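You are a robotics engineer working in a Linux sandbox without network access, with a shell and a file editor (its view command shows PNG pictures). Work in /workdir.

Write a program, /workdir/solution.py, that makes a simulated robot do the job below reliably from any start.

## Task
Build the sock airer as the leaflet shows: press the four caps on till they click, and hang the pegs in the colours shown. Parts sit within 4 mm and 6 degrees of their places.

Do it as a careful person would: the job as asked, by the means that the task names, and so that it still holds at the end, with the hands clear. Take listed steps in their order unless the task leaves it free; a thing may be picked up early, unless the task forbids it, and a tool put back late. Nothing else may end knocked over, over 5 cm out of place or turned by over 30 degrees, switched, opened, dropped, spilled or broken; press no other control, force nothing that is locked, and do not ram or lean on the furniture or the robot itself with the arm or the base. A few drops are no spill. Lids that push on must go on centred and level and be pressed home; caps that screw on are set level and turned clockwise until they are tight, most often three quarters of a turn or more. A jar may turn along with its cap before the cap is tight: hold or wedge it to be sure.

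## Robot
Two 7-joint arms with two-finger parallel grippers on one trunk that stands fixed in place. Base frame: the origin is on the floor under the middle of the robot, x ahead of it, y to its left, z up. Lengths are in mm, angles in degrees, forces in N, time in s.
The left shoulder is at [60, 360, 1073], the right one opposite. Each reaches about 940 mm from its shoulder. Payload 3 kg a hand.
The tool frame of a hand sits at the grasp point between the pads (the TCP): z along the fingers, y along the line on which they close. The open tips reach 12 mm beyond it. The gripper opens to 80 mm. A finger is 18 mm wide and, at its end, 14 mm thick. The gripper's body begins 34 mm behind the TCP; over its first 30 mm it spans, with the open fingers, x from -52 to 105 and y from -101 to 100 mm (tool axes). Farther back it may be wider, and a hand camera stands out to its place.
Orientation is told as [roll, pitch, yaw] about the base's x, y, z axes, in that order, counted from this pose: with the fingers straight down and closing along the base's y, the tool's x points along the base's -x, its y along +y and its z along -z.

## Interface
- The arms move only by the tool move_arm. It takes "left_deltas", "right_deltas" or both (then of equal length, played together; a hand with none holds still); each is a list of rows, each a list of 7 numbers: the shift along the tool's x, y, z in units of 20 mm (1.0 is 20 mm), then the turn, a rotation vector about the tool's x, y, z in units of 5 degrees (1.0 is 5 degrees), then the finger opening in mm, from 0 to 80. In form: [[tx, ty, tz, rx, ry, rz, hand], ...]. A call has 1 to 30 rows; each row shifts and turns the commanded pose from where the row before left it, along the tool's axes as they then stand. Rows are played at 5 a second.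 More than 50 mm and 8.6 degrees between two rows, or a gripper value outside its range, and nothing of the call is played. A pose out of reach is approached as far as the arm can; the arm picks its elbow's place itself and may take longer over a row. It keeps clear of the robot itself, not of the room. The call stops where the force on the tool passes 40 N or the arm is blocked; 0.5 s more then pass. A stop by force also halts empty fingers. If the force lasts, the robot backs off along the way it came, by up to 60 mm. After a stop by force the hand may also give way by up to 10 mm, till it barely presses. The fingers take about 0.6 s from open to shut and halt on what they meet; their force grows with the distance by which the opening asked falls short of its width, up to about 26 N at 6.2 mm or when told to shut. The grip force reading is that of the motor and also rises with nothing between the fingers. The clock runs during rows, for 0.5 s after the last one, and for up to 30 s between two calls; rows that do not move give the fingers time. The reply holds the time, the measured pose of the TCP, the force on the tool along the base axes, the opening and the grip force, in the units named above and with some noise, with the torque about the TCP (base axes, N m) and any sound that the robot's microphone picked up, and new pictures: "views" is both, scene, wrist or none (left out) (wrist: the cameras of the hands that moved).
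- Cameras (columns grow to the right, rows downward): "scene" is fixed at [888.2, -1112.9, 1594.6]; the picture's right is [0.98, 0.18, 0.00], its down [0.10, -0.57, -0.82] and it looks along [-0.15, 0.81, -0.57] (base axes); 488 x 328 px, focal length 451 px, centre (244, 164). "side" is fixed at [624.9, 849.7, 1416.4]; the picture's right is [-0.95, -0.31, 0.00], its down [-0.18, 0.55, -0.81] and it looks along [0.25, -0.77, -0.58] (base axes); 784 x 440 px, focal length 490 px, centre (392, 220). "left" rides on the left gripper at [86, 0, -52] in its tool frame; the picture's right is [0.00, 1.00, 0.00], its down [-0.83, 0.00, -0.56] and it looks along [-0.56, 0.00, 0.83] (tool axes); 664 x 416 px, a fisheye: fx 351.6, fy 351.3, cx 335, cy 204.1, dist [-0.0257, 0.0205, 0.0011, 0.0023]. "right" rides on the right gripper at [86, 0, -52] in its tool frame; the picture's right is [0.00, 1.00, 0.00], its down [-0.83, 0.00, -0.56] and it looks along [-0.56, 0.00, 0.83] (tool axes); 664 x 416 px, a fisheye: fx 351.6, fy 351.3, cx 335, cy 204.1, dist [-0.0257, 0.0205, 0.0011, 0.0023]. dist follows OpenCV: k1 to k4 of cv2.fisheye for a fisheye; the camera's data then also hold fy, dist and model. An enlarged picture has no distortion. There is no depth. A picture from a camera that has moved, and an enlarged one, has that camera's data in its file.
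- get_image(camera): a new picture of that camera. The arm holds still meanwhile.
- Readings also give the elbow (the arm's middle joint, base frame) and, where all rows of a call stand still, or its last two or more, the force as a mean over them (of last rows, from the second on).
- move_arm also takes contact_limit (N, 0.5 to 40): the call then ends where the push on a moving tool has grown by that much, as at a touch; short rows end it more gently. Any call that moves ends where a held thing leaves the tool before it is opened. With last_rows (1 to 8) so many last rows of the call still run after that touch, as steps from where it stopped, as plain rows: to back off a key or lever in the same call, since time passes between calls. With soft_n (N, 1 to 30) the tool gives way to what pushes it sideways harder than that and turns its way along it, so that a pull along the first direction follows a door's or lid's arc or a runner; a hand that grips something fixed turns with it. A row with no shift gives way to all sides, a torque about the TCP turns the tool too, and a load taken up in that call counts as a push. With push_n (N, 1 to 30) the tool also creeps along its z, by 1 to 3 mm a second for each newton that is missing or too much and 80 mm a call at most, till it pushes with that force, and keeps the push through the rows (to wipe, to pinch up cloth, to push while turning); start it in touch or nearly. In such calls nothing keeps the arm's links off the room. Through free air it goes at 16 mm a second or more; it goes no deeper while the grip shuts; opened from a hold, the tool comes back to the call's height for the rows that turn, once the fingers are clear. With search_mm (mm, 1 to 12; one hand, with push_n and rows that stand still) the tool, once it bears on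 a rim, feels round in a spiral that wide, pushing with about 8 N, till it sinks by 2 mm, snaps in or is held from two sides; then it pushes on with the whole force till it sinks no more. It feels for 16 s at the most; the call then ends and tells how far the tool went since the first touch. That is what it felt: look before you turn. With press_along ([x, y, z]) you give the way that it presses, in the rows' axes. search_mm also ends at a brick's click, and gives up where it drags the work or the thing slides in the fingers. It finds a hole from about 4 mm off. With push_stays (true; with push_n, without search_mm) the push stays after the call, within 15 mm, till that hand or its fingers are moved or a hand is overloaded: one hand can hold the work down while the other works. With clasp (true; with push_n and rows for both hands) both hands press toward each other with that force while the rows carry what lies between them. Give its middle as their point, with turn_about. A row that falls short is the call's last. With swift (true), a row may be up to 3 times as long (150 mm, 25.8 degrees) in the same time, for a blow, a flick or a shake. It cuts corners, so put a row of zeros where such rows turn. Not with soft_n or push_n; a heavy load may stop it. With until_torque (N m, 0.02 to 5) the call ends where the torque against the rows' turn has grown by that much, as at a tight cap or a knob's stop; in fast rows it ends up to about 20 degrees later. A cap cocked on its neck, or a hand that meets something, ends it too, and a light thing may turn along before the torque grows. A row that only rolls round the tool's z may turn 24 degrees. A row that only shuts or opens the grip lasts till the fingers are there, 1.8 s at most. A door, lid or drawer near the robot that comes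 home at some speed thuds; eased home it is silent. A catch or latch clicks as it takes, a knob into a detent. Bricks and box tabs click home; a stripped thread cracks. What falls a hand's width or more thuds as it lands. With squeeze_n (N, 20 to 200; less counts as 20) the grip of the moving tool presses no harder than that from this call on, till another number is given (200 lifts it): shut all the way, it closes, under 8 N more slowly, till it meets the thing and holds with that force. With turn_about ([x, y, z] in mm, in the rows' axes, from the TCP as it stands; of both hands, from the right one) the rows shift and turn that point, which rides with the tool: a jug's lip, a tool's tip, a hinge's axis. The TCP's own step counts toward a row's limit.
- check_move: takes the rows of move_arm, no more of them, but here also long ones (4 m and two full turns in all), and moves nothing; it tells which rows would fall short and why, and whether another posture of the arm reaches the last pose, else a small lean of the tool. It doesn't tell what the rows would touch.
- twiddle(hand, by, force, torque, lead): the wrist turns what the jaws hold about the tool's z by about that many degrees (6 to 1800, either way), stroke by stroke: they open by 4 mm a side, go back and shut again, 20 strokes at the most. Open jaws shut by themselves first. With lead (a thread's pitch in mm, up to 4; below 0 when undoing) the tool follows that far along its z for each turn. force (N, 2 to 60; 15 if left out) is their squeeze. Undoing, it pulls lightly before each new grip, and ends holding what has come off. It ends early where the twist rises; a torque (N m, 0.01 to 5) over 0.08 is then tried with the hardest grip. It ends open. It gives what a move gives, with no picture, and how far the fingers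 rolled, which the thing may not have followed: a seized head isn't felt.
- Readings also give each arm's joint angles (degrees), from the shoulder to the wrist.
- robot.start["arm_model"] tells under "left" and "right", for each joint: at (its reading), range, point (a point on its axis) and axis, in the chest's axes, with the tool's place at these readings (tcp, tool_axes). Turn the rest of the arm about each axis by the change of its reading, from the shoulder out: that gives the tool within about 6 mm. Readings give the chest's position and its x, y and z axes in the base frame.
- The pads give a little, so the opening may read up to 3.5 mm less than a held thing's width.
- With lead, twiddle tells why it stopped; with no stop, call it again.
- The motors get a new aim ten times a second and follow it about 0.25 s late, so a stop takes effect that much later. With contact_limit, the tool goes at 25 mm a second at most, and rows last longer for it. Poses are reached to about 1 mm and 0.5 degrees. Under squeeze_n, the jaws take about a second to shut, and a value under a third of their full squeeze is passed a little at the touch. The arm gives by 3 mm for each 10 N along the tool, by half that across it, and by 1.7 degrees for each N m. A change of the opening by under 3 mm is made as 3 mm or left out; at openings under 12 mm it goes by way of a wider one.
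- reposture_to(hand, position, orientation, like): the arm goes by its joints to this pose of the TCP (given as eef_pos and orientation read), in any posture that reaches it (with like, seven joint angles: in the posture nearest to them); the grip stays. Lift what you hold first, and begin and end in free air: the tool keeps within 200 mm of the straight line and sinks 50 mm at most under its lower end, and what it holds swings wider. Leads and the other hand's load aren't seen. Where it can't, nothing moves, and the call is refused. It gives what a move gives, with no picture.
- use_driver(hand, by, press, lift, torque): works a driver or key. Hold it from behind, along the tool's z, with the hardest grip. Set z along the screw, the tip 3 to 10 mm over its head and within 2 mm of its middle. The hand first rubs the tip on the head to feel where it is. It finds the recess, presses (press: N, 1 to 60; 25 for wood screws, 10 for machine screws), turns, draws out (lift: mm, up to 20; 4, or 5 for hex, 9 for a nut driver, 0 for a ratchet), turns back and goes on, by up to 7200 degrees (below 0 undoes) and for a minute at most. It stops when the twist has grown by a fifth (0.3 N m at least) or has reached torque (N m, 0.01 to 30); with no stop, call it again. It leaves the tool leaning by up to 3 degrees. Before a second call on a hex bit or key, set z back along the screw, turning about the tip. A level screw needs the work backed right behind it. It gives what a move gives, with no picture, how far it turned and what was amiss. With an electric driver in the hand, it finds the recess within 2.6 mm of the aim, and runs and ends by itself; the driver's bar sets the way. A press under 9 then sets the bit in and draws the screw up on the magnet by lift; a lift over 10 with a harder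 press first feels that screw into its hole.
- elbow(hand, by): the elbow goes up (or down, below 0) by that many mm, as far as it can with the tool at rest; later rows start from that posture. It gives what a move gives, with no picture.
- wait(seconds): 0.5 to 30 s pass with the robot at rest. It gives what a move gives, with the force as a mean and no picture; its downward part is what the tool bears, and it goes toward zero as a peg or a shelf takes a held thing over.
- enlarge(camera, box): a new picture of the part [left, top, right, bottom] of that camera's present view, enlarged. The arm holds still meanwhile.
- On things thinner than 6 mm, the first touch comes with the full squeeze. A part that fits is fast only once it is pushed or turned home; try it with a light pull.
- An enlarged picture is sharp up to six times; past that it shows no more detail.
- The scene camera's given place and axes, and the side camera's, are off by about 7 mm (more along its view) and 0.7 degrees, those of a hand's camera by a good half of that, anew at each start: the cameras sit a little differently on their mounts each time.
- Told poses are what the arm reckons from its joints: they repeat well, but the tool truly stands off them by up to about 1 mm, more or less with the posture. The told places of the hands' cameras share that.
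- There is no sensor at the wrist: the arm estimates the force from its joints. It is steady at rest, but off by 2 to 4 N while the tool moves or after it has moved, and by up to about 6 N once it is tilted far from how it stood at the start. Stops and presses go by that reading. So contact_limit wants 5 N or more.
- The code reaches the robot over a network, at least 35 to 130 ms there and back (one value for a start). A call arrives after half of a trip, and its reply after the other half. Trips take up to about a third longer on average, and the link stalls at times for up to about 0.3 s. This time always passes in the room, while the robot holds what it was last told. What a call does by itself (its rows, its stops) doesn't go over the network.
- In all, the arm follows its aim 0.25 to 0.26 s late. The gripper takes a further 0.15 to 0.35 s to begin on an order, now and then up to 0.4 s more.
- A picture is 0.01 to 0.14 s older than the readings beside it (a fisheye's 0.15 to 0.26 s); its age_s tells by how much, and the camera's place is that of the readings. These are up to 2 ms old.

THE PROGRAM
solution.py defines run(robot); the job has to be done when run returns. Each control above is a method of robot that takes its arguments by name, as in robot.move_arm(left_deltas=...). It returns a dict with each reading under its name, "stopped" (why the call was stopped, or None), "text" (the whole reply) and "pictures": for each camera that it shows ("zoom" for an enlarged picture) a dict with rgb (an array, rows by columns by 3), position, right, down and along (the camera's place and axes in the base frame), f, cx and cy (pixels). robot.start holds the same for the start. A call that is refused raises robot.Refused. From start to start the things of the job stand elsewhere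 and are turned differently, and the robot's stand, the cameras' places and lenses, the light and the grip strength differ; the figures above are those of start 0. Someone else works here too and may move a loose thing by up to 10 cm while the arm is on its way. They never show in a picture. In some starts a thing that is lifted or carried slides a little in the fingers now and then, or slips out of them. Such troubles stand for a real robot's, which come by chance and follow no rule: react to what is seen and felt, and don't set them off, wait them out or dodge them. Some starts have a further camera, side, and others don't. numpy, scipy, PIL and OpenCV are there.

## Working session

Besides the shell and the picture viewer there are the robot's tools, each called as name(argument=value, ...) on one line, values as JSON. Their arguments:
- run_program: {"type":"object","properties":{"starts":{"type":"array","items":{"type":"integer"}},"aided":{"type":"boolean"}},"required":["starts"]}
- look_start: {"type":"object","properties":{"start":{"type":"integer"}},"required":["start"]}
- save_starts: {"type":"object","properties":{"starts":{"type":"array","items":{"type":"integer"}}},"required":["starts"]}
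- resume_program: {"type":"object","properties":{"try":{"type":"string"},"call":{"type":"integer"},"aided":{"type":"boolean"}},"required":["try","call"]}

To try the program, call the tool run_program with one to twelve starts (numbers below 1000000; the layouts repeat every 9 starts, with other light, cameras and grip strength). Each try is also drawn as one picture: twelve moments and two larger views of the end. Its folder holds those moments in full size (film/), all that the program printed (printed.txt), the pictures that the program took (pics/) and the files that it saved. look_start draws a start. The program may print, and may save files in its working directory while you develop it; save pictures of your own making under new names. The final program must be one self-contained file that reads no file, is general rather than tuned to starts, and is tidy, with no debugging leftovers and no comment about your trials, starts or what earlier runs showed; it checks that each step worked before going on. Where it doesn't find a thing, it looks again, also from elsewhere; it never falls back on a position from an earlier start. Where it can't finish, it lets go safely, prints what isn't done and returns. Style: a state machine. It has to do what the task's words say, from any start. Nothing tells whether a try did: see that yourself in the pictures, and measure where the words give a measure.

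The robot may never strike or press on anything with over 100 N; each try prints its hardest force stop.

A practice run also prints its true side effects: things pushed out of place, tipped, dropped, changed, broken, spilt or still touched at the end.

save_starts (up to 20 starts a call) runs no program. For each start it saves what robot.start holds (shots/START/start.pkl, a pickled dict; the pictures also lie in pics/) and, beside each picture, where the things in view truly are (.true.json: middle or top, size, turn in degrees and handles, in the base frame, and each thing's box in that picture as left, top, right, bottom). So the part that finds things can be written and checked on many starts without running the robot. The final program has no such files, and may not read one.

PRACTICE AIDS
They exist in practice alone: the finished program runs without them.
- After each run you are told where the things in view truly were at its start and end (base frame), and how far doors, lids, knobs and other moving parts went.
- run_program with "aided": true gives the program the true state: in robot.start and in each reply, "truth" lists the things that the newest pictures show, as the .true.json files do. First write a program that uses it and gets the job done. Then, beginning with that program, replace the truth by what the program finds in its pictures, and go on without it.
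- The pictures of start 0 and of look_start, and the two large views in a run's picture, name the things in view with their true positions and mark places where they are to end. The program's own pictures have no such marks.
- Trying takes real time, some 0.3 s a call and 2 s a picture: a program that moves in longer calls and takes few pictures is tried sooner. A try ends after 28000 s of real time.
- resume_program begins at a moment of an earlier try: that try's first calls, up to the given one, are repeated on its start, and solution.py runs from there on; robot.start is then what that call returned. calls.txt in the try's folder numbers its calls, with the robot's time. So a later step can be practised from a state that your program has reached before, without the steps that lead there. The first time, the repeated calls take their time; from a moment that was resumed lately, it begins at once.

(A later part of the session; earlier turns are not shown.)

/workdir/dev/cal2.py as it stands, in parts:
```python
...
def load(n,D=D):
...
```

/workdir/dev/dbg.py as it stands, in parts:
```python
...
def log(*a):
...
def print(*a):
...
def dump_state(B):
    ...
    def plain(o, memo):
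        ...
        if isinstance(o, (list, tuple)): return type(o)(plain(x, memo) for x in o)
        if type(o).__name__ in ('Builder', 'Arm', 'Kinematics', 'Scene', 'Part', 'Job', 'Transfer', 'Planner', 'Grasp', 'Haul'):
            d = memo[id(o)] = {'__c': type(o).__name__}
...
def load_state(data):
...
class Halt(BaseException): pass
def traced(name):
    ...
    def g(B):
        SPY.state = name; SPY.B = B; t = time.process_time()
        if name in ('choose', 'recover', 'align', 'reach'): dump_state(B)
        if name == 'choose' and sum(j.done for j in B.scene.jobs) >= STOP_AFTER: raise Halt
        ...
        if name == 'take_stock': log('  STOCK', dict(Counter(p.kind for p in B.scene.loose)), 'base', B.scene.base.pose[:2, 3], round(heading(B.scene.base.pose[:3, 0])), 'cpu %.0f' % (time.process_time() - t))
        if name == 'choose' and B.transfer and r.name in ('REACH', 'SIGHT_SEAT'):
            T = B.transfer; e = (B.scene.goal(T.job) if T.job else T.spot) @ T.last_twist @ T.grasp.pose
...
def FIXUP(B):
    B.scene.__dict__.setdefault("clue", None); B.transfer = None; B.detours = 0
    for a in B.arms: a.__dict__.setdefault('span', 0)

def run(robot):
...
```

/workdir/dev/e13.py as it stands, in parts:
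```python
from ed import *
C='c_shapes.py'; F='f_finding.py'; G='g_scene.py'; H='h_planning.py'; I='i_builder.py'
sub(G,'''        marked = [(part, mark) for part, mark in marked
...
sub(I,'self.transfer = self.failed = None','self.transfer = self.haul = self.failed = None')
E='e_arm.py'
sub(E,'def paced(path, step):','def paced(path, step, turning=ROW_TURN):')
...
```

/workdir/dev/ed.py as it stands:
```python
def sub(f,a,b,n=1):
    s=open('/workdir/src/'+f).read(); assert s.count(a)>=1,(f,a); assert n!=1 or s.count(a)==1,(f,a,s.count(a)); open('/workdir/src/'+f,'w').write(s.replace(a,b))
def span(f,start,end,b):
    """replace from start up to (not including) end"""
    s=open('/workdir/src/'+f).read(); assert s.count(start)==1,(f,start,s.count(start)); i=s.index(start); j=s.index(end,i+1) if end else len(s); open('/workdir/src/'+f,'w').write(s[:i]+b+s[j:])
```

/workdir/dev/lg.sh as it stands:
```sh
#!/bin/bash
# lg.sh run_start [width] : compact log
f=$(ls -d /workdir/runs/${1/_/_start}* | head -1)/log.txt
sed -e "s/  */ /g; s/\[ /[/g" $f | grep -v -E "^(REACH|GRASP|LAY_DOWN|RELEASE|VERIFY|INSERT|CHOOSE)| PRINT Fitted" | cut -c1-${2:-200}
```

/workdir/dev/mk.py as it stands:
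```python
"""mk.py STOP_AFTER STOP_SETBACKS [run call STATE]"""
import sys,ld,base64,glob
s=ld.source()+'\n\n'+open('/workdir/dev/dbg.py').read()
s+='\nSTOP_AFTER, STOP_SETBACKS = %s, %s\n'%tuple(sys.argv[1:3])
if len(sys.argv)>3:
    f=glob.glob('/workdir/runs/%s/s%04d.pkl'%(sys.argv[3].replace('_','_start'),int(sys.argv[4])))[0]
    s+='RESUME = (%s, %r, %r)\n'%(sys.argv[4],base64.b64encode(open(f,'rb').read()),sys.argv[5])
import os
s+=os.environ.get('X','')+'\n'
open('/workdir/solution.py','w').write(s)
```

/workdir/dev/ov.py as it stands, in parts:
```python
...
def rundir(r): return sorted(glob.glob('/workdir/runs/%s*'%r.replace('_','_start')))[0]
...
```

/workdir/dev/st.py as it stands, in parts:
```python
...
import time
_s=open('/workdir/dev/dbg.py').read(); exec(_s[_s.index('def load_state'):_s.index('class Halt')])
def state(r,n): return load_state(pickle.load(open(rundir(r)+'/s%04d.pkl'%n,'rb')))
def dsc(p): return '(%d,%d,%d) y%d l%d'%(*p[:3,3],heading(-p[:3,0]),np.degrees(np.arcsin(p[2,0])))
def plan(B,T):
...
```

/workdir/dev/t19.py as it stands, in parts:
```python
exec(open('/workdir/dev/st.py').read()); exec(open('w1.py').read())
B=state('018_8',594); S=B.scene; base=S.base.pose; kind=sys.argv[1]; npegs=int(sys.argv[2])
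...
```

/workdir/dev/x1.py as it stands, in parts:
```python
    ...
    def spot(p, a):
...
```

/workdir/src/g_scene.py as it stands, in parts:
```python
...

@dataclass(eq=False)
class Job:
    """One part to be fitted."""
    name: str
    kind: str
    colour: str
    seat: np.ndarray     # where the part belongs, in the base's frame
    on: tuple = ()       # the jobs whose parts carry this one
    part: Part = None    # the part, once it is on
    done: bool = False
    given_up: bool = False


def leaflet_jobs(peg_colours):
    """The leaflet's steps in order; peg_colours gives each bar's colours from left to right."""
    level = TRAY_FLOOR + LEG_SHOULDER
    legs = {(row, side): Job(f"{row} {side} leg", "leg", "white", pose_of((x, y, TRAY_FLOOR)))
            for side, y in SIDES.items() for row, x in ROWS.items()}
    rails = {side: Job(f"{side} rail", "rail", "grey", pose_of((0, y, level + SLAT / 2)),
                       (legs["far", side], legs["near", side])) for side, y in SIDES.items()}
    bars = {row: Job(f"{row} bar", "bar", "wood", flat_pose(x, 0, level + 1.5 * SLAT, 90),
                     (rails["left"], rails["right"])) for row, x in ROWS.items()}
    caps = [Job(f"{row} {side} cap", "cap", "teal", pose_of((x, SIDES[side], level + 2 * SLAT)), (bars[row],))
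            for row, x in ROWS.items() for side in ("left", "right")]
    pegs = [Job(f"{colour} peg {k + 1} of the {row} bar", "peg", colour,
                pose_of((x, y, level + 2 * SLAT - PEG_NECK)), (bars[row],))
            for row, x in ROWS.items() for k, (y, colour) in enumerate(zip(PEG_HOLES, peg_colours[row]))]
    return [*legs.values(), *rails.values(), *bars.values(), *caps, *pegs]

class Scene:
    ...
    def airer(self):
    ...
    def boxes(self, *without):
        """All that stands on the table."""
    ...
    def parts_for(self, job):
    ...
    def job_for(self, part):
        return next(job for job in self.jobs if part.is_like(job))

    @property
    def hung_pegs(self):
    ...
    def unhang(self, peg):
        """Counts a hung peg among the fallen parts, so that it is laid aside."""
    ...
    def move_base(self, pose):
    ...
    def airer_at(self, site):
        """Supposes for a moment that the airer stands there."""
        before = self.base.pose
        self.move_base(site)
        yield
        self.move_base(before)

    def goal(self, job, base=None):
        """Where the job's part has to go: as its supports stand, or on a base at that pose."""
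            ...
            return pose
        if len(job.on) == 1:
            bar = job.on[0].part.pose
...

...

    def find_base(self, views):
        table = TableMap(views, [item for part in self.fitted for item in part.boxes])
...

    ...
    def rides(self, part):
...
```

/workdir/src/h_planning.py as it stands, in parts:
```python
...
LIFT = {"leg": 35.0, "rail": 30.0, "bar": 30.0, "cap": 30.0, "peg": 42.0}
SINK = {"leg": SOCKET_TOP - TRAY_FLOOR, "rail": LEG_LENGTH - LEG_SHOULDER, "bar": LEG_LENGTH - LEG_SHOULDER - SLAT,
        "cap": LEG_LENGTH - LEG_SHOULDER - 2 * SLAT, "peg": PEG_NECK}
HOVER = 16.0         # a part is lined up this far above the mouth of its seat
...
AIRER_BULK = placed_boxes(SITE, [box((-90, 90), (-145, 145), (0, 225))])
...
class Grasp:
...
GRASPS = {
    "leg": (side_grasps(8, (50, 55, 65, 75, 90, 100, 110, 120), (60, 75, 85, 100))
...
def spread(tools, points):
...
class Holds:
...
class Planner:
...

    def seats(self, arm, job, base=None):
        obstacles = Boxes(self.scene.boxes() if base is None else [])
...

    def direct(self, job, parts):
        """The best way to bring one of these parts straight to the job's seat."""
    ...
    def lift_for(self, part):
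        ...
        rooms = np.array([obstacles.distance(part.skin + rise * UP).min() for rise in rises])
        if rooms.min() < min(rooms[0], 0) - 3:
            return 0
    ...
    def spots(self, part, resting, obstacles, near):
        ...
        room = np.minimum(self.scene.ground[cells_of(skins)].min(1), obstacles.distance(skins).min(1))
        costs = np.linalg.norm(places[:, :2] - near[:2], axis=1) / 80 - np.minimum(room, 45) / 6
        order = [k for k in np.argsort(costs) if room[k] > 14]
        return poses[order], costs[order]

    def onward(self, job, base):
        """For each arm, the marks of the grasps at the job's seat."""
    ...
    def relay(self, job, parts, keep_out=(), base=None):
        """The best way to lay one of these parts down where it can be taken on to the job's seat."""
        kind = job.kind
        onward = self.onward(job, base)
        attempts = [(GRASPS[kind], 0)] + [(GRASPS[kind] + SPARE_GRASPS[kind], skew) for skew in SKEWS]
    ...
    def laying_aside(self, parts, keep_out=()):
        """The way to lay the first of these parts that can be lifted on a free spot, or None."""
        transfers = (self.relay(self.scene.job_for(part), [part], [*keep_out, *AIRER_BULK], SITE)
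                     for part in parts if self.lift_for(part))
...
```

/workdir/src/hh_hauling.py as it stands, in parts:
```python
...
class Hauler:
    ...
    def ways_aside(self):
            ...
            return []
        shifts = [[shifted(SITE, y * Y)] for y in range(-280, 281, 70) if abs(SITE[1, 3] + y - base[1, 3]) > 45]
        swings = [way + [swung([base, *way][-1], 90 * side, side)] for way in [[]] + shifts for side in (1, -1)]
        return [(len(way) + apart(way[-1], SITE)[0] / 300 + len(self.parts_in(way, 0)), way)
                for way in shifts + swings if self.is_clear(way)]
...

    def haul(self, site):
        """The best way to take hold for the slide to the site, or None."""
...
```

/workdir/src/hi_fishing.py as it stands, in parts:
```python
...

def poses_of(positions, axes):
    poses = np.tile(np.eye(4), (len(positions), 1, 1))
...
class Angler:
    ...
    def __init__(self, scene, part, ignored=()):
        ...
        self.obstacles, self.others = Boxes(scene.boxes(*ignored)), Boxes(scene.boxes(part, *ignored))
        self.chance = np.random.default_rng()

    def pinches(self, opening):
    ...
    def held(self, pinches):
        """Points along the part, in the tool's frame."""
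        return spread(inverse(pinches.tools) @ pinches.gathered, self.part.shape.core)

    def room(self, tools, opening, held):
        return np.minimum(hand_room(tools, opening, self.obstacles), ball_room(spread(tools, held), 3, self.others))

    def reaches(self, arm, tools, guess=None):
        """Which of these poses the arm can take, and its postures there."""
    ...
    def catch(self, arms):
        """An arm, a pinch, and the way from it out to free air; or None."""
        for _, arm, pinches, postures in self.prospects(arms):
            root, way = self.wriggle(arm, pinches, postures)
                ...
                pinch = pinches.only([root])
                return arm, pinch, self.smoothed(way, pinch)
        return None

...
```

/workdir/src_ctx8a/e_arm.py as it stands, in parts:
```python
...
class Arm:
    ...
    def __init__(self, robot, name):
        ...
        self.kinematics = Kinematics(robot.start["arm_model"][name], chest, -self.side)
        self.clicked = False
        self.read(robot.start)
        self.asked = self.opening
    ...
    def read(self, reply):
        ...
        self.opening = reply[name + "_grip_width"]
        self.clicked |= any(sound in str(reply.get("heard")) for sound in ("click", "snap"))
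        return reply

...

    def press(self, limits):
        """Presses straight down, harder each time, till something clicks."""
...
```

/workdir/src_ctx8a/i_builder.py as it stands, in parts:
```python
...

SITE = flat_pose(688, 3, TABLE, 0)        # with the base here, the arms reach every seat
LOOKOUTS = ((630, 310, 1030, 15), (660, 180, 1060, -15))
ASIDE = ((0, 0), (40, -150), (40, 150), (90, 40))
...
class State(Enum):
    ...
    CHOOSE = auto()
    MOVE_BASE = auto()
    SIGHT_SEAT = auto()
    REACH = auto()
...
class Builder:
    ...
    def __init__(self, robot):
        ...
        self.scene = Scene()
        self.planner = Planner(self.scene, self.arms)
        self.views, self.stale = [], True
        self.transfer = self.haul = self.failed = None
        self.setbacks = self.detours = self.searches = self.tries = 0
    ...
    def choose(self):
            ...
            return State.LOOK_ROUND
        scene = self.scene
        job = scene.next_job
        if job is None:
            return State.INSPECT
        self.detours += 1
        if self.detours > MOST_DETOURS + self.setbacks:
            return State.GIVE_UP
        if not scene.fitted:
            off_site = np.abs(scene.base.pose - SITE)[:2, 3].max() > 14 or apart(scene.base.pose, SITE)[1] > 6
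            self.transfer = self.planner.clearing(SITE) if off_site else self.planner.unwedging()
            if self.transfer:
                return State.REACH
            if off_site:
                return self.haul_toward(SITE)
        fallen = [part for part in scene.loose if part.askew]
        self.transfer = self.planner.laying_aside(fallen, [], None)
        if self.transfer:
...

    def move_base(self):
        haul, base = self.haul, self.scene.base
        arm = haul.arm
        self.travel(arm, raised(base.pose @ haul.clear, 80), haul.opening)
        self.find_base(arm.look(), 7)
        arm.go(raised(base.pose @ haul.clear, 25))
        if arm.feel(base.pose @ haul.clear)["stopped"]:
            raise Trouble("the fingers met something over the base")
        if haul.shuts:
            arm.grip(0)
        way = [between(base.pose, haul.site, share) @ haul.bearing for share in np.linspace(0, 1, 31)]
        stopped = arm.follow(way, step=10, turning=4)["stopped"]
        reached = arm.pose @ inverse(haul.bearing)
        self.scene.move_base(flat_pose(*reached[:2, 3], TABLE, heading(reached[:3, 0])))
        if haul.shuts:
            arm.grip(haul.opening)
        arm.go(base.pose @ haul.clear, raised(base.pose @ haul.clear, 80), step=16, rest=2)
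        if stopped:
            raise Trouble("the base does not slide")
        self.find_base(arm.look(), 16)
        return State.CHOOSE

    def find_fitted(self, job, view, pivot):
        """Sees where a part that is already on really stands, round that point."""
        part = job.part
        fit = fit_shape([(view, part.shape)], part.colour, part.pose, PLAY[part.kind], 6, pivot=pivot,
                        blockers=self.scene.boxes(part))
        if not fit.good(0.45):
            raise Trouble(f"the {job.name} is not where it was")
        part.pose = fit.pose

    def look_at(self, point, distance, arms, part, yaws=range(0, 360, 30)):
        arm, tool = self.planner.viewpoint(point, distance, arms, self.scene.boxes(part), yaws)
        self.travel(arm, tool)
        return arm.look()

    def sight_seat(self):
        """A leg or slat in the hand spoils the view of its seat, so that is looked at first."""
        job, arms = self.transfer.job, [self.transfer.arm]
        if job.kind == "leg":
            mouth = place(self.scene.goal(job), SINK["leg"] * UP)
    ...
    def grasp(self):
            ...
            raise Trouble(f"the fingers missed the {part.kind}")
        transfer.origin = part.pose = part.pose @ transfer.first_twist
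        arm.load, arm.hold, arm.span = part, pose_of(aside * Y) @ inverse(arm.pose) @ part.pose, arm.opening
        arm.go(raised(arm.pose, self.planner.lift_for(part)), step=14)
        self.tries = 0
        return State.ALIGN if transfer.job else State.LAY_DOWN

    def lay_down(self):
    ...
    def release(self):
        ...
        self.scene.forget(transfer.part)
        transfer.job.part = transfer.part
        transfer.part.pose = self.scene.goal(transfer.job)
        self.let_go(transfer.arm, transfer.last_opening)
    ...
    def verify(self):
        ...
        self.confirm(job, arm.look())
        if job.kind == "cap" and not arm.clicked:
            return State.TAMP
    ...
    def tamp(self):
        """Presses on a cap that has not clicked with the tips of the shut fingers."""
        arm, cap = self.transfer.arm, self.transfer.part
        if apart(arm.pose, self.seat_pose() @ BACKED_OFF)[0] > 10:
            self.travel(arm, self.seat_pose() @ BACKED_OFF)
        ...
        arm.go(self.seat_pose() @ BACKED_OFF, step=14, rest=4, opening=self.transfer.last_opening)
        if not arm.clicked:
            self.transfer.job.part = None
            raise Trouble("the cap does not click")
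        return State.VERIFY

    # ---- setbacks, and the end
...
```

```bash
cd /workdir/dev; cat > /tmp/e2.py <<'EOF'
exec(open('/workdir/dev/ed.py').read())
F='hi_fishing.py'
sub(F, '''        self.chance = np.random.default_rng()
''', '''        self.leeway = 2 - min(ball_room(part.skin, 0, self.others), 0)       # the part touches what it lies on
        self.chance = np.random.default_rng()
''')
sub(F, '''        """Points along the part, in the tool's frame."""
        return spread(inverse(pinches.tools) @ pinches.gathered, self.part.shape.core)
''', '''        """The part's skin, in the tool's frame."""
        return spread(inverse(pinches.tools) @ pinches.gathered, self.part.shape.skin)
''')
sub(F, '''        return np.minimum(hand_room(tools, opening, self.obstacles), ball_room(spread(tools, held), 3, self.others))
''', '''        return np.minimum(hand_room(tools, opening, self.obstacles),
                          ball_room(spread(tools, held), -self.leeway, self.others))
''')
sub(F, '''                return arm, pinch, self.smoothed(way, pinch)
''', '''                return Catch(arm, self.part, pinch, self.smoothed(way, pinch))
''')
sub(F, '''        """An arm, a pinch, and the way from it out to free air; or None."""
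''', '')
sub(F, '''def poses_of(''', '''@dataclass
class Catch:
    """An arm, one pinch on a part, and the way from it out to free air."""
    arm: Arm
    part: Part
    pinch: Pinches
    way_out: list

    def room_from(self, other):
        return hand_room(np.array(self.way_out), self.pinch.opening, Boxes(other.boxes)).min()

    def landing(self, planner, keep_out):
        """The transfer that lays the part down: level if the pinch allows it, else as it is held."""
        part, tool, gathered = self.part, self.pinch.tools[0], self.pinch.gathered[0]
        first = Holds([Grasp(inverse(gathered) @ tool, 0)], inverse(part.pose) @ gathered[None, None], np.zeros((1, 1)),
                      self.arm.joints[None, None], np.full((1, 1), self.pinch.opening), part.shape.width)
        lowest = np.vstack([place(gathered, part.shape.corners), place(tool, finger_balls(0)[:, :3]) - 4 * UP])[:, 2].min()
        as_held = shifted(gathered, -np.r_[place(gathered, part.shape.centre)[:2], lowest])
        obstacles = Boxes(planner.scene.boxes(part) + keep_out + AIRER_BULK)
        onward = planner.onward(planner.scene.job_for(part), SITE)
        for resting in (LAID_DOWN[part.kind][0], as_held):
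            transfer = planner.by_way_of(self.arm, part, first, resting, obstacles, onward)
            if transfer:
                return replace(transfer, way_out=self.way_out)
        return None


def poses_of(''')
open('/workdir/src/'+F,'a').write('''

def way_to_free(part, hauler):
    """The airer's way to the place where the part is best fetched, or None."""
    scene, arms, choices = hauler.scene, hauler.arms, []
    ignored = scene.hung_pegs if scene.rides(part) else []
    for cost, way in hauler.ways_aside():
        with scene.airer_at(way[-1]):
            prospects = Angler(scene, part, ignored).prospects(arms)
        if prospects:
            choices.append((cost - min(np.log(prospects[0][0]), 3), way))
    ways = (way for _, way in sorted(choices, key=lambda choice: choice[0]) if hauler.can_go_and_return(way))
    for way in itertools.islice(ways, 5):
        with scene.airer_at(way[-1]):
            if Angler(scene, part, ignored).catch(arms):
                return way
    return None
''')
sub('hh_hauling.py', '''    def haul(self, site):''', '''    def can_go_and_return(self, way):
        stops = [self.scene.base.pose, *way]
        for start, end in [*zip(stops, way), *zip(way, stops)]:
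            with self.scene.airer_at(start):
                if not self.haul(end):
                    return False
        return True

    def haul(self, site):''')
sub('g_scene.py', '''        before = self.base.pose
        self.move_base(site)
        yield
        self.move_base(before)
''', '''        before = [(part, part.pose) for part in self.airer + self.loose]
        self.move_base(site)
        try:
            yield
        finally:
            for part, pose in before:
                part.pose = pose
''')
sub('g_scene.py', '''    done: bool = False
''', '''    clicked: bool = False
    done: bool = False
''')
A='e_arm.py'
sub(A, '''        self.clicked = False
        self.read''', '''        self.clicked = self.popped = False
        self.read''')
sub(A, '''        self.clicked |= any(sound in str(reply.get("heard")) for sound in ("click", "snap"))
''', '''        heard = str(reply.get("heard"))
        self.clicked |= "click" in heard or "snap" in heard
        self.popped |= "pop" in heard
''')
sub(A, '''    def press(self, limits):''', '''    def thread(self, way, limit):
        """Feels along a winding way, on from its nearest pose; tells whether it got to the end."""
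        nearest = np.argmin([np.dot(apart(self.pose, pose), (1, 3)) for pose in way])
        self.follow(way[nearest:], step=5, turning=2, contact_limit=limit)
        return apart(self.pose, way[-1])[0] < 4

    def press(self, limits):''')
B='i_builder.py'
sub(B, '''SITE = flat_pose(688, 3, TABLE, 0)        # with the base here, the arms reach every seat
''', '')
sub(B, '''    MOVE_BASE = auto()
''', '''    BRING_HOME = auto()
    MOVE_BASE = auto()
    RETRIEVE = auto()
    MAKE_ROOM = auto()
    FISH = auto()
''')
sub(B, '''        self.planner = Planner(self.scene, self.arms)
''', '''        self.planner, self.hauler = Planner(self.scene, self.arms), Hauler(self.scene, self.arms)
''')
sub(B, 'self.transfer = self.haul = self.failed = None', 'self.transfer = self.haul = self.stray = self.failed = None')
span(B, '        if not scene.fitted:\n            off_site', '    def find_base(self', '''        if job.part:
            return self.tamp_again(job)
        astray = self.hauler.way_home()
        if not scene.fitted:
            if astray:
                return State.BRING_HOME
            self.transfer = planner.laying_aside(planner.caps_shut_in())
            if self.transfer:
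                return State.REACH
        parts = [part for part in scene.parts_for(job) if not part.askew]
        fallen = [part for part in scene.loose if part.askew and (self.setbacks < 3 or part.is_like(job) and not parts)]
        if fallen:
            self.stray = max(fallen, key=lambda part: part.centre[2])
            return State.RETRIEVE
        if not parts:
            self.setbacks += 2       # each search for it has been thorough
            raise Trouble(f"there is no part for the {job.name}")
        with scene.airer_at(SITE if astray else scene.base.pose):
            self.transfer = planner.direct(job, parts) or planner.relay(job, parts)
        if not self.transfer:
            self.stray = parts[self.setbacks % len(parts)]
            return State.RETRIEVE
        if astray:
            return State.BRING_HOME
        return State.SIGHT_SEAT if self.transfer.job and job.kind in ("leg", "rail", "bar") else State.REACH

    # ---- moving the base

    def bring_home(self):
        way = self.hauler.way_home()
        in_the_way = self.hauler.parts_in(way)
        if not in_the_way:
            return self.haul_toward(way[0])
        self.transfer, self.stray = self.planner.laying_aside(in_the_way, self.hauler.sweep(way)), in_the_way[0]
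        return State.REACH if self.transfer else State.RETRIEVE

    def haul_toward(self, site):
        self.haul = self.hauler.haul(site)
        if not self.haul:
            raise Trouble("no hand can move the base")
        return State.MOVE_BASE

''')
sub(B, '''        scene = self.scene
        job = scene.next_job
        if job is None:''', '''        scene, planner, job = self.scene, self.planner, self.scene.next_job
        if job is None:''')
span(B, '    def move_base(self):', '    def find_fitted(self', '''    def move_base(self):
        haul, base, bare = self.haul, self.scene.base, not self.scene.fitted
        arm = haul.arm
        self.travel(arm, raised(base.pose @ haul.clear, 80), haul.opening)
        if bare:
            self.find_base(arm.look(), 7)
        arm.go(raised(base.pose @ haul.clear, 25))
        if arm.feel(base.pose @ haul.clear)["stopped"]:
            raise Trouble("the fingers met something over the base")
        if haul.shuts:
            arm.grip(0)
        way = [slid(base.pose, haul.site, share) @ haul.bearing for share in np.linspace(0, 1, 31)]
        stopped = arm.follow(way, step=10, turning=4)["stopped"]
        reached = arm.pose @ inverse(haul.bearing)
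        self.scene.move_base(flat_pose(*reached[:2, 3], TABLE, heading(reached[:3, 0])))
        if haul.shuts:
            arm.grip(haul.opening)
        arm.go(base.pose @ haul.clear, raised(base.pose @ haul.clear, 80), step=16, rest=2)
        if stopped:
            raise Trouble("the base does not slide")
        if not bare:
            return State.LOOK_ROUND
        self.find_base(arm.look(), 16)
        return State.CHOOSE

    # ---- getting at a part that has fallen on something, or lies out of reach

    def retrieve(self):
        keep_out = self.hauler.sweep(self.hauler.way_home())
        self.transfer = self.planner.laying_aside([self.stray], keep_out)
        if self.transfer:
            return State.REACH
        catch = Angler(self.scene, self.stray).catch(self.arms)
        self.transfer = catch and catch.landing(self.planner, keep_out)
        return State.FISH if self.transfer else State.MAKE_ROOM

    def make_room(self):
        """Takes off a peg that hangs in the hand's way, or moves the airer."""
        scene, part = self.scene, self.stray
        catch = scene.rides(part) and scene.hung_pegs and Angler(scene, part, scene.hung_pegs).catch(self.arms)
        if catch:
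            scene.unhang(min(scene.hung_pegs, key=catch.room_from))
            return State.CHOOSE
        way = way_to_free(part, self.hauler) or self.hauler.way_home()
        if not way:
            raise Trouble(f"no hand can fetch the {part.colour} {part.kind}")
        return self.haul_toward(way[0])

    def fish(self):
        transfer = self.transfer
        arm, part, way_out = transfer.arm, transfer.part, transfer.way_out
        self.travel(arm, way_out[-1], transfer.first_opening)
        if arm.thread(way_out[::-1], 10):
            arm.grip(0)
            if 7 < arm.opening < part.shape.width + 8:
                self.take_hold()
            else:
                arm.grip(transfer.first_opening)
        if not any(arm.thread(way_out, limit) for limit in (10, 20, 30)):
            raise Trouble(f"the {arm.name} hand is hemmed in")
        if not arm.load:
            raise Trouble(f"the fingers missed the {part.kind}")
        part.askew = True
        return State.LAY_DOWN

    # ---- fetching a part

''')
sub(B, '''        return State.REACH

    # ---- fetching a part

    def reach''', '''        return State.REACH

    def reach''')
sub(B, '''        transfer.origin = part.pose = part.pose @ transfer.first_twist
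        arm.load, arm.hold, arm.span = part, pose_of(aside * Y) @ inverse(arm.pose) @ part.pose, arm.opening
        arm.go(raised(arm.pose, self.planner.lift_for(part)), step=14)
        self.tries = 0
        return State.ALIGN if transfer.job else State.LAY_DOWN
''', '''        self.take_hold(aside)
        arm.go(raised(arm.pose, self.planner.lift_for(part) or LIFT[part.kind]), step=14)
        self.tries = 0
        return State.ALIGN if transfer.job else State.LAY_DOWN

    def take_hold(self, aside=0.0):
        transfer = self.transfer
        arm, part = transfer.arm, transfer.part
        transfer.origin = part.pose = part.pose @ transfer.first_twist
        arm.load, arm.hold, arm.span = part, pose_of(aside * Y) @ inverse(arm.pose) @ part.pose, arm.opening
''')
sub(B, '''        transfer.job.part = transfer.part
''', '''        transfer.job.part, transfer.job.clicked = transfer.part, transfer.arm.clicked
''')
sub(B, '''        if job.kind == "cap" and not arm.clicked:''', '''        if job.kind == "cap" and not job.clicked:''')
sub(B, '''        """Presses on a cap that has not clicked with the tips of the shut fingers."""
        arm, cap = self.transfer.arm, self.transfer.part
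''', '''        """Presses on a cap with the tips of the shut fingers."""
        arm, job, cap = self.transfer.arm, self.transfer.job, self.transfer.part
        arm.clicked = False
''')
sub(B, '''        if not arm.clicked:
            self.transfer.job.part = None
            raise Trouble("the cap does not click")
        return State.VERIFY
''', '''        job.clicked |= arm.clicked
        if not job.clicked:
            job.part = None
            raise Trouble("the cap does not click")
        return State.VERIFY

    def tamp_again(self, job):
        self.transfer = self.planner.direct(job, [job.part])
        if not self.transfer:
            raise Trouble(f"no hand can get at the {job.name}")
        self.transfer.arm.hold = inverse(self.transfer.grasp.pose)
        return State.TAMP
''')
sub(B, '''        scene = self.scene
        arm, tool = self.planner.viewpoint(place''', '''        scene = self.scene
        if any(arm.popped for arm in self.arms):
            print("A cap may have come loose.")
            for arm in self.arms:
                arm.popped = False
            for job in scene.jobs:
                job.done &= job.kind != "cap"
            return State.CHOOSE
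        arm, tool = self.planner.viewpoint(place''')
EOF
python3 /tmp/e2.py
python3 - <<'EOF'
s=open('/workdir/dev/dbg.py').read()
s=s.replace("'Grasp', 'Haul')","'Grasp', 'Haul', 'Hauler')")
s=s.replace("""    for a in B.arms: a.__dict__.setdefault('span', 0)
""","""    for a in B.arms: a.__dict__.setdefault('span', 0); a.__dict__.setdefault('popped', False)
    B.hauler = Hauler(B.scene, B.arms); B.__dict__.setdefault('stray', None)
    for j in B.scene.jobs: j.__dict__.setdefault('clicked', j.done)
""")
s=s.replace("if name in ('choose', 'recover', 'align', 'reach'): dump_state(B)","if name in ('choose', 'recover', 'align', 'reach', 'retrieve'): dump_state(B)")
s=s.replace("if name == 'choose' and B.transfer and r.name in ('REACH', 'SIGHT_SEAT'):","""if r.name == 'MOVE_BASE': log('  HAUL', B.haul.arm.name, B.scene.base.pose[:2, 3], round(heading(B.scene.base.pose[:3, 0])), '->', B.haul.site[:2, 3], round(heading(B.haul.site[:3, 0])), 'cpu %.0f' % (time.process_time() - t))
        if r.name == 'FISH': log('  WAY', len(B.transfer.way_out), B.transfer.way_out[0][:3, 3], B.transfer.way_out[-1][:3, 3])
        if name in ('choose', 'retrieve', 'bring_home') and B.transfer and r.name in ('REACH', 'SIGHT_SEAT', 'FISH'):""")
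open('/workdir/dev/dbg.py','w').write(s)
s=open('/workdir/dev/st.py').read()
s=s.replace("def state(r,n): return load_state(pickle.load(open(rundir(r)+'/s%04d.pkl'%n,'rb')))","""exec(_s[_s.index('def FIXUP'):_s.index('def run(robot)')])
def state(r,n):
    B=load_state(pickle.load(open(rundir(r)+'/s%04d.pkl'%n,'rb'))); FIXUP(B); return B""")
open('/workdir/dev/st.py','w').write(s)
EOF
cat > t21.py <<'EOF'
"""t21.py kind npegs count seed region : offline rescue planning, with the remedies applied to the model"""
exec(open('/workdir/dev/st.py').read())
import builtins
kind=sys.argv[1]; rng=np.random.default_rng(int(sys.argv[4])); region=sys.argv[5]
for case in range(int(sys.argv[3])):
    B=state('025_103',493); S=B.scene; S.move_base(SITE); base=S.base.pose; B.stale=False
    npegs=int(rng.integers(0,8)) if sys.argv[2]=='r' else int(sys.argv[2]); nfit=12+npegs if kind=='peg' else 8+npegs%4
    for k,j in enumerate(S.jobs): j.part=Part(j.kind,j.colour,base@j.seat) if k<nfit else None; j.done=k<nfit
    job=S.next_job; S.loose=[]
    for a in B.arms: a.pose=a.parking; a.joints=a.kinematics.solve([a.pose])[0][0]
    while True:
        if region=='tray': part=Part(kind,job.colour,base@flat_pose(rng.uniform(-90,90),rng.uniform(-145,145),6.1,rng.uniform(0,360))@RESTING[kind][1],True)
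        else: part=Part(kind,job.colour,base@flat_pose(rng.uniform(-90,190),rng.uniform(-210,210),0.1,rng.uniform(0,360))@RESTING[kind][1])
        c=place(part.pose,part.shape.corners); loc=place(inverse(base),c)
        if Boxes(S.boxes()).distance(c).min()>-.5 and (region!='tray' or (np.abs(loc[:,:2])<TRAY_HALF).all()): break
    S.loose=[part]; out=['%s n%d (%d,%d) y%d:'%(kind,npegs,*place(inverse(base),part.centre)[:2],heading(part.pose[:3,2]))]; t=time.time(); st=State.CHOOSE
    try:
        for _ in range(40):
            st=getattr(B,st.name.lower())()
            if st is State.MOVE_BASE: out.append('haul(%d,%d,%d)'%(*B.haul.site[:2,3],heading(B.haul.site[:3,0]))); S.move_base(B.haul.site); st=State.CHOOSE
            elif st in (State.REACH,State.FISH):
                T=B.transfer
                if T.job: out.append('DIRECT'); break
                out.append(('fish%d/o%d'%(len(T.way_out),T.first_opening) if st is State.FISH else 'lay' if T.part is part else 'unhang')+T.arm.name[0]+'(%d,%d)'%tuple(T.spot[:2,3]))
                T.part.pose,T.part.askew=T.spot,False; st=State.CHOOSE
            elif st is State.GIVE_UP: out.append('GIVE_UP'); break
    except Trouble as e: out.append('TROUBLE %s'%e)
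    print(*out,'%.0fs'%(time.time()-t),flush=True)
EOF
nproc; (timeout 560 python3 t21.py peg r 6 1 tray & timeout 560 python3 t21.py peg r 6 2 around & wait)
```

```text
2
peg n3 (-33,-22) y117: fish27/o80r(686,-208) DIRECT 6s
peg n4 (-16,14) y-170: fish25/o44l(665,203) DIRECT 7s
peg n6 (6,-49) y103: fish11/o44r(630,-210) fish5/o44r(665,-280) fish34/o80r(700,-343) DIRECT 50s
peg n6 (-35,-13) y-131: fish27/o44l(665,203) DIRECT 11s
peg n3 (-53,-69) y90: fish22/o44r(630,-203) DIRECT 5s
peg n3 (-39,-4) y173: fish24/o44r(686,-208) DIRECT 6s
peg n6 (180,76) y-39: haul(688,283,0) haul(768,363,89) layl(623,595) haul(688,283,0) haul(688,3,0) layl(686,596) DIRECT 110s
peg n2 (159,115) y-65: fish4/o44l(770,392) layl(714,348) DIRECT 5s
peg n7 (151,-26) y141: haul(688,283,0) layr(686,-208) haul(688,3,0) DIRECT 30s
peg n7 (-29,-167) y-166: haul(688,73,0) layl(651,-351) haul(688,3,0) DIRECT 25s
peg n4 (17,198) y33: DIRECT 0s
peg n5 (124,-38) y-109: haul(688,143,0) layr(644,-208) haul(688,3,0) DIRECT 28s
```

```bash
cd /workdir/dev; cat > t22.py <<'EOF'
exec(open('/workdir/dev/st.py').read())
B=state('025_103',493); S=B.scene; S.move_base(SITE); base=S.base.pose; B.stale=False; P=B.planner
for n in range(8):
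    for k,j in enumerate(S.jobs): j.part=Part(j.kind,j.colour,base@j.seat) if k<12+n else None; j.done=k<12+n
    job=S.next_job; S.loose=[]
    print(n,[(round(angle_between(-g.pose[:3,2],UP)),'H' if g.pose[2,0]>=0 else 'L') for g in GRASPS['peg']] if n==0 else '')
    for a in B.arms: print('   ',a.name[0],np.maximum(P.seats(a,job).best(),-1).round().astype(int),np.maximum(P.seats(a,job,SITE).best(),-1).round().astype(int))
part=Part('peg','red',flat_pose(700,-300,TABLE,0)@RESTING['peg'][1])
for yaw in range(0,360,30):
    part.pose=flat_pose(700,-350,TABLE,yaw)@RESTING['peg'][1]; S.block=[]
    print(yaw,np.maximum(P.picks(B.arms[0],part,GRASPS['peg']).best(),-1).round().astype(int))
EOF
python3 t22.py
```

```text
0 [(0, 'H'), (10, 'H'), (10, 'L'), (20, 'H'), (20, 'L'), (30, 'H'), (30, 'L'), (40, 'H'), (40, 'L'), (50, 'H'), (50, 'L'), (60, 'H'), (60, 'L'), (90, 'H'), (90, 'L'), (120, 'H'), (120, 'L'), (135, 'H'), (135, 'L'), (180, 'H')]
    r [-1 -1 -1 31 32 32 32 32 32 32 29 32 -1 -1 -1 -1 -1 -1 -1 -1] [-1 -1 -1 31 32 32 32 32 32 32 32 32 32 32 -1 -1 -1 -1 -1 -1]
    l [31 32 32 32 32 32 32 32 32 32 32 32 22 -1 -1 -1 -1 -1 -1 -1] [31 32 32 32 32 32 32 32 32 32 32 32 32 32 29 -1 -1 -1 -1 -1]
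1 
    r [-1 28 28 32 32 32 32 32 32 32 27 31 -1 -1 -1 -1 -1 -1 -1 -1] [-1 28 28 32 32 32 32 32 32 32 32 32 32 32 25 -1 -1 -1 -1 -1]
    l [17 32 32 32 32 32 32 32 32 32 29 32 23 -1 -1 -1 -1 -1 -1 -1] [17 32 32 32 32 32 32 32 32 32 32 32 32 32 29 -1 -1 -1 -1 -1]
2 
    r [-1 32 32 32 32 32 32 32 32 32 28 32 -1 -1 -1 -1 -1 -1 -1 -1] [-1 32 32 32 32 32 32 32 32 32 32 32 32 32 28 -1 -1 -1 -1 -1]
    l [-1 29 29 32 32 32 32 32 32 32 27 32 -1 -1 -1 -1 -1 -1 -1 -1] [-1 29 29 32 32 32 32 32 32 32 32 32 32 32 26 -1 -1 -1 -1 -1]
3 
    r [30 32 32 32 32 32 32 32 32 32 32 28 -1 -1 -1 -1 -1 -1 -1 -1] [30 32 32 32 32 32 32 32 32 32 32 32 32 32 29 -1 -1 -1 -1 -1]
    l [-1 -1 -1 32 32 32 32 32 32 32 29 32 -1 -1 -1 -1 -1 -1 -1 -1] [-1 -1 -1 32 32 32 32 32 32 32 32 32 32 32 -1 -1 -1 -1 -1 -1]
4 
    r [32 32 32 32 32 32 32 32 32 32 32 32 32 -1 -1 -1 -1 -1 -1 -1] [32 32 32 32 32 32 32 32 32 32 32 32 32 32 28 -1 -1 -1 -1 -1]
    l [32 32 32 32 32 32 32 32 32 32 32 32 -1 -1 -1 -1 -1 -1 -1 -1] [32 32 32 32 32 32 32 32 32 32 32 32 32 32 32 -1 -1 -1 -1 -1]
5 
    r [32 32 32 32 32 32 32 32 32 32 32 32 32 -1 -1 -1 -1 -1 -1 -1] [32 32 32 32 32 32 32 32 32 32 32 32 32 32 29 -1 -1 -1 -1 -1]
    l [32 32 32 32 32 32 32 32 32 32 32 32 -1 -1 -1 -1 -1 -1 -1 -1] [32 32 32 32 32 32 32 32 32 32 32 32 32 32 30 -1 -1 -1 -1 -1]
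6 
    r [32 32 32 32 32 32 32 32 32 32 32 32 26 -1 -1 -1 -1 -1 -1 -1] [32 32 32 32 32 32 32 32 32 32 32 32 32 32 30 -1 -1 -1 -1 -1]
    l [32 32 32 32 32 32 32 32 32 32 32 32 32 -1 -1 -1 -1 -1 -1 -1] [32 32 32 32 32 32 32 32 32 32 32 32 32 32 29 -1 -1 -1 -1 -1]
7 
    r [32 32 32 32 32 32 32 32 32 32 32 32 -1 -1 -1 -1 -1 -1 -1 -1] [32 32 32 32 32 32 32 32 32 32 32 32 32 32 31 -1 -1 -1 -1 -1]
    l [32 32 32 32 32 32 32 32 32 32 32 32 32 -1 -1 -1 -1 -1 -1 -1] [32 32 32 32 32 32 32 32 32 32 32 32 32 32 28 -1 -1 -1 -1 -1]
0 [-1 -1 -1 -1 -1 -1 -1 -1 -1 -1 -1 29 26 32 32 32 -1 -1 -1 -1]
30 [-1 -1 -1 -1 -1 -1 -1 -1 -1 -1 -1 32 32 32 31 32 -1 -1 -1 -1]
60 [-1 -1 -1 -1 -1 -1 -1 -1 -1 -1 32 32 32 32 24 32 -1 -1 -1 -1]
90 [-1 -1 -1 -1 -1 -1 -1 -1 -1 -1 32 32 32 32 32 32 -1 -1 -1 -1]
120 [-1 -1 -1 -1 -1 -1 -1 -1 -1 -1 32 32 32 32 32 32 -1 -1 -1 -1]
150 [-1 -1 -1 -1 -1 -1 -1 -1 -1 -1 -1 28 28 32 32 32 -1 22 -1 -1]
180 [-1 -1 -1 -1 -1 -1 -1 -1 -1 -1 -1 -1 -1 32 32 18 -1 -1 -1 -1]
210 [-1 -1 -1 -1 -1 -1 -1 -1 -1 -1 -1 26 27 31 32 32 -1 -1 -1 -1]
240 [-1 -1 -1 -1 -1 -1 -1 -1 -1 -1 -1 -1 21 25 32 32 -1 32 -1 -1]
270 [-1 -1 -1 -1 -1 -1 -1 -1 -1 -1 -1 -1 28 32 32 32 -1 32 -1 -1]
300 [-1 -1 -1 -1 -1 -1 -1 -1 -1 -1 -1 29 32 32 32 32 -1 32 -1 -1]
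330 [-1 -1 -1 -1 -1 -1 -1 -1 -1 -1 28 32 32 32 32 32 -1 -1 -1 -1]
```

```bash
cd /workdir/dev; cat > /tmp/e3.py <<'EOF'
exec(open('/workdir/dev/ed.py').read())
P='h_planning.py'
span(P, '    def seats(self', '    def direct(self', '''    def seats(self, arm, job, *without):
        obstacles = Boxes(self.scene.boxes(*without))
        return holds_at(arm, job.kind, self.scene.goal(job), GRASPS[job.kind], obstacles, SINK[job.kind] + HOVER)

''')
span(P, '    def onward(self', '        kind = job.kind\n', '''    def onward(self, job):
        """For each arm, the marks of the grasps at the job's seat once the base is at its site."""
        with self.scene.airer_at(SITE):
            return {arm: self.seats(arm, job, *self.scene.loose).best() - seat_costs(job.kind, GRASPS[job.kind])
                    for arm in self.arms}

    def relay(self, job, parts, keep_out=()):
        """The best way to lay one of these parts down where it can be taken on to the job's seat."""
''')
sub(P, 'onward = self.onward(job, base)', 'onward = self.onward(job)')
sub(P, '[*keep_out, *AIRER_BULK], SITE)', '[*keep_out, *AIRER_BULK])')
sub('hi_fishing.py', 'planner.scene.job_for(part), SITE)', 'planner.scene.job_for(part))')
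sub('g_scene.py', 'if part.is_like(job))\n\n    @property', 'if part.is_like(job) and not job.part)\n\n    @property')
span('g_scene.py', '    def goal(self', '        if len(job.on) == 1:', '''    def goal(self, job):
        """Where the job's part has to go, as its supports stand."""
        pose = self.base.pose @ job.seat
        if not job.on or not all(support.part for support in job.on):
            return pose
''')
sub('hh_hauling.py', 'range(-280, 281, 70)', 'range(-350, 351, 70)')
sub('hh_hauling.py', '''        return [(len(way) + apart(way[-1], SITE)[0] / 300 + len(self.parts_in(way, 0)), way)''', '''        return [(len(way) + np.dot(apart(way[-1], SITE), (1 / 300, 1 / 45)) + len(self.parts_in(way, 0)), way)''')
EOF
python3 /tmp/e3.py; (timeout 570 python3 t21.py peg r 22 3 tray & timeout 570 python3 t21.py cap r 18 4 tray & wait)
```

```text
peg n6 (-47,87) y29: fish7/o44r(630,-210) fish21/o44l(663,294) DIRECT 33s
peg n0 (-19,4) y-24: fish32/o44l(686,386) DIRECT 8s
cap n5 (19,-35) y108: haul(688,143,0) fish32/o80r(630,-245) haul(688,3,0) DIRECT 50s
cap n7 (-58,107) y15: TROUBLE no hand can fetch the teal cap 89s
cap n2 (-4,-20) y104: fish30/o44r(630,-245) DIRECT 7s
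cap n7 (77,-93) y39: TROUBLE no hand can fetch the teal cap 40s
cap n2 (0,-1) y0: fish24/o44r(630,-245) DIRECT 13s
cap n5 (3,40) y158: fish25/o80l(700,245) DIRECT 5s
cap n4 (-41,124) y-2: TROUBLE no hand can fetch the teal cap 32s
peg n5 (26,56) y-74: haul(688,143,0) haul(768,63,-89) fish8/o44r(665,-245) fish10/o44l(840,350) fish8/o44r(665,-315) fish31/o44r(700,-378) haul(688,143,0) haul(688,3,0) DIRECT 248s
cap n4 (31,-6) y-101: haul(688,143,0) fish32/o80r(630,-245) haul(688,3,0) DIRECT 66s
peg n4 (-33,113) y30: fish8/o44l(770,280) fish31/o44l(686,208) DIRECT 15s
peg n1 (-36,70) y79: fish31/o44l(663,294) DIRECT 7s
peg n3 (-50,95) y56: fish22/o44l(686,386) DIRECT 12s
peg n0 (57,-20) y93: haul(688,73,0) haul(768,152,89) fish16/o80l(644,383) haul(688,73,0) haul(688,3,0) DIRECT 167s
cap n6 (48,-89) y-14: haul(688,353,0) haul(688,3,0) TROUBLE no hand can fetch the teal cap 189s
peg n5 (-19,-5) y-127: fish25/o80l(644,208) DIRECT 10s
cap n5 (-24,-95) y-100: haul(688,73,0) fish36/o44r(630,-245) haul(688,3,0) DIRECT 76s
```

```bash
cd /workdir/dev; cat > t22.py <<'EOF'
exec(open('/workdir/dev/st.py').read())
B=state('025_103',493); S=B.scene; S.move_base(SITE); base=S.base.pose; B.stale=False; P=B.planner
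n=4
for k,j in enumerate(S.jobs): j.part=Part(j.kind,j.colour,base@j.seat) if k<12+n else None; j.done=k<12+n
job=S.next_job
for a in B.arms: a.pose=a.parking; a.joints=a.kinematics.solve([a.pose])[0][0]
for trial in range(4):
    part=Part('peg',job.colour,base@flat_pose(-33,113,6.1,30+180)@RESTING['peg'][1],True); S.loose=[part]
    c=Angler(S,part).catch(B.arms); T=c.landing(P,[]); print(plan(B,T)); print(T.spot.round(2))
    part.pose,part.askew=T.spot,False
    for a in B.arms: print(np.maximum(P.picks(a,part,GRASPS['peg']).best(),-1).round().astype(int), np.maximum(P.onward(job)[a],-1).round().astype(int))
    print(plan(B,P.direct(job,[part])), plan(B,P.relay(job,[part])))
EOF
python3 t22.py
```

```text
left peg (675,131,771) y84 l57 -> SPOT (652,267,765) y120 l57 m30 o44/32
[[  0.03   0.87  -0.5  686.  ]
 [ -0.06   0.5    0.86 208.63]
 [  1.     0.     0.06 745.5 ]
 [  0.     0.     0.     1.  ]]
[-1 -1 -1 -1 -1 -1 -1 -1 -1 -1 -1 -1 -1 -1 -1 -1 -1 -1 -1 -1] [32 32 30 31 29 30 28 29 27 27 25 25 23 -1 -1 -1 -1 -1 -1 -1]
[-1 -1 -1 -1 -1 -1 -1 -1 -1 -1 32 32 32 32 -1 -1 -1 -1 -1 -1] [32 32 30 31 29 30 28 29 27 27 25 25 -1 -1 -1 -1 -1 -1 -1 -1]
left peg (644,281,757) y120 l36 -> red peg 1 of the near bar (611,83,960) y-60 l-50 m54 o32/32 left peg (644,281,757) y120 l36 -> SPOT (644,281,757) y120 l36 m55 o32/32
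left peg (680,137,767) y81 l52 -> SPOT (645,278,761) y120 l52 m30 o44/32
[[  0.03   0.87  -0.5  686.  ]
 [ -0.06   0.5    0.86 208.63]
 [  1.     0.     0.06 745.5 ]
 [  0.     0.     0.     1.  ]]
[-1 -1 -1 -1 -1 -1 -1 -1 -1 -1 -1 -1 -1 -1 -1 -1 -1 -1 -1 -1] [32 32 30 31 29 30 28 29 27 27 25 25 23 -1 -1 -1 -1 -1 -1 -1]
[-1 -1 -1 -1 -1 -1 -1 -1 -1 -1 32 32 32 32 -1 -1 -1 -1 -1 -1] [32 32 30 31 29 30 28 29 27 27 25 25 -1 -1 -1 -1 -1 -1 -1 -1]
left peg (644,281,757) y120 l36 -> red peg 1 of the near bar (611,83,960) y-60 l-50 m54 o32/32 left peg (644,281,757) y120 l36 -> SPOT (644,281,757) y120 l36 m55 o32/32Traceback (most recent call last):
  File "/workdir/dev/t22.py", line 9, in <module>
    c=Angler(S,part).catch(B.arms); T=c.landing(P,[]); print(plan(B,T)); print(T.spot.round(2))
                                      ^^^^^^^^^
AttributeError: 'NoneType' object has no attribute 'landing'
```

```bash
cd /workdir/dev; cat > t22.py <<'EOF'
exec(open('/workdir/dev/st.py').read())
B=state('025_103',493); S=B.scene; S.move_base(SITE); base=S.base.pose; B.stale=False; P=B.planner
n=6
for k,j in enumerate(S.jobs): j.part=Part(j.kind,j.colour,base@j.seat) if k<12+n else None; j.done=k<12+n
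job=S.next_job
for a in B.arms: a.pose=a.parking; a.joints=a.kinematics.solve([a.pose])[0][0]
for trial in range(3):
    part=Part('peg',job.colour,base@flat_pose(-47,87,6.1,29+180)@RESTING['peg'][1],True); S.loose=[part]
    c=Angler(S,part).catch(B.arms)
    if not c: print('none'); continue
    T=c.landing(P,[]); print(plan(B,T)); print(T.spot.round(2))
    part.pose,part.askew=T.spot,False
    for a in B.arms: print(np.maximum(P.picks(a,part,GRASPS['peg']).best(),-1).round().astype(int), np.maximum(P.onward(job)[a],-1).round().astype(int))
    print(plan(B,P.direct(job,[part])), plan(B,P.relay(job,[part])))
EOF
python3 t22.py
```

```text
none
none
none
```

```bash
cd /workdir/dev; sed -i 's/6.1,29+180)/6.1,29)/' t22.py; python3 t22.py; sed -i 's/6.1,29)/6.1,209)/; s/flat_pose(-47,87/flat_pose(-45,80/' t22.py;  python3 t22.py
```

```text
none
none
none
none
none
none
```

```bash
cd /workdir/dev; cat > /tmp/e3.py <<'EOF'
exec(open('/workdir/dev/ed.py').read())
P='h_planning.py'
sub(P, '''        if rooms.min() < min(rooms[0], 0) - 3:''', '''        if part.kind != "peg" and rooms.min() < min(rooms[0], 0) - 3:''')
s=open('t21.py').read()
s=s.replace("if st is State.FISH else 'lay' if T.part is part else 'unhang')","if st is State.FISH else 'lay')+('' if T.part is part else 'HUNG')")
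open('t21.py','w').write(s)
EOF
python3 /tmp/e3.py; (timeout 570 python3 t21.py peg r 22 3 tray & timeout 570 python3 t21.py peg r 18 5 tray & wait)
```

```text
peg n6 (-47,87) y29: layHUNGr(630,-203) fish20/o44l(686,386) DIRECT 44s
peg n0 (-19,4) y-24: fish23/o80r(630,-392) DIRECT 7s
peg n5 (55,4) y-77: haul(688,143,0) haul(768,63,-89) layHUNGr(686,-208) fish16/o44r(700,-343) haul(688,143,0) haul(688,3,0) DIRECT 170s
peg n6 (27,-76) y-23: TROUBLE no hand can fetch the yellow peg 94s
peg n2 (-1,51) y-158: fish26/o80l(721,208) DIRECT 8s
peg n5 (26,56) y-74: haul(688,143,0) haul(768,63,-89) layHUNGr(686,-208) layHUNGr(700,-308) layHUNGr(630,-343) layHUNGr(911,-399) fish25/o80r(771,-434) haul(688,143,0) haul(688,3,0) DIRECT 256s
peg n7 (10,-66) y136: layHUNGr(630,-203) layHUNGr(700,-203) fish38/o80r(700,-343) DIRECT 40s
peg n4 (-33,113) y30: fish19/o44l(644,208) DIRECT 7s
peg n1 (-11,-85) y-63: fish34/o44r(644,-348) DIRECT 7s
peg n1 (-36,70) y79: fish26/o44l(663,294) DIRECT 7s
peg n3 (-50,95) y56: layHUNGl(861,173) fish21/o44l(686,386) DIRECT 26s
peg n0 (55,-53) y-126: haul(688,73,0) haul(768,-6,-89) fish25/o44r(686,-386) haul(688,72,0) haul(688,3,0) DIRECT 211s
peg n0 (57,-20) y93: haul(688,73,0) haul(768,152,89) fish21/o44l(826,313) haul(688,73,0) haul(688,3,0) DIRECT 193s
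peg n2 (-9,86) y-95: fish33/o80l(665,203) DIRECT 8s
peg n5 (-19,-5) y-127: fish28/o80l(644,208) DIRECT 10s
peg n5 (-32,86) y2: fish25/o80l(663,294) DIRECT 12s
```

```bash
cd /workdir/dev; for r in 018_8 018_2 025_106 018_7 025_101 025_107; do echo == $r; ./lg.sh $r 150 | grep -n -E "TROUBLE|RECOVER" | head -4; done; ls /workdir/runs/018_start8/s05*.pkl /workdir/runs/018_start2/s05*.pkl | xargs -n1 basename | tr '\n' ' '
```

```text
== 018_8
349: TROUBLE the bar has slipped from the right hand
351:RECOVER #292 t=482
514: TROUBLE the peg has slipped from the right hand
516:RECOVER #536 t=852
== 018_2
372: TROUBLE the bar is not where it was
374:RECOVER #318 t=528
532: TROUBLE the peg has slipped from the right hand
534:RECOVER #532 t=842
== 025_106
52: TROUBLE the leg is not where it was
54:RECOVER #106 t=197
74: TROUBLE the leg is not where it was
76:RECOVER #149 t=276
== 018_7
284: TROUBLE the leg has slipped from the left hand
286:RECOVER #221 t=405
290: TROUBLE the near left leg is not in its place
292:RECOVER #226 t=412
== 025_101
15: TROUBLE the bar has slipped from the right hand
17:RECOVER #44 t=79
28: TROUBLE the bar is not where it was
30:RECOVER #64 t=139
== 025_107
11: TROUBLE the bar has slipped from the right hand
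13:RECOVER #27 t=49
23: TROUBLE the bar has slipped from the right hand
25:RECOVER #49 t=93
s0503.pkl s0512.pkl s0522.pkl s0531.pkl s0532.pkl s0534.pkl s0543.pkl s0550.pkl s0562.pkl s0571.pkl s0581.pkl s0591.pkl s0507.pkl s0516.pkl s0526.pkl s0535.pkl s0536.pkl s0538.pkl s0547.pkl s0557.pkl s0567.pkl s0577.pkl s0585.pkl s0594.pkl 
```

```bash
cd /workdir/dev; cat > /tmp/e3.py <<'EOF'
exec(open('/workdir/dev/ed.py').read())
sub('h_planning.py', '''        costs = np.linalg.norm(places[:, :2] - near[:2], axis=1) / 80 - np.minimum(room, 45) / 6
''', '''        costs = np.linalg.norm(places[:, :2] - near[:2], axis=1) / 80 - np.minimum(room, 45) / 6
        costs += np.maximum(places[:, 0] - 780, 0) / 30
''')
EOF
python3 /tmp/e3.py; unset X; python3 mk.py 99 6 018_8 536 RECOVER
```

```text
(no output)
```

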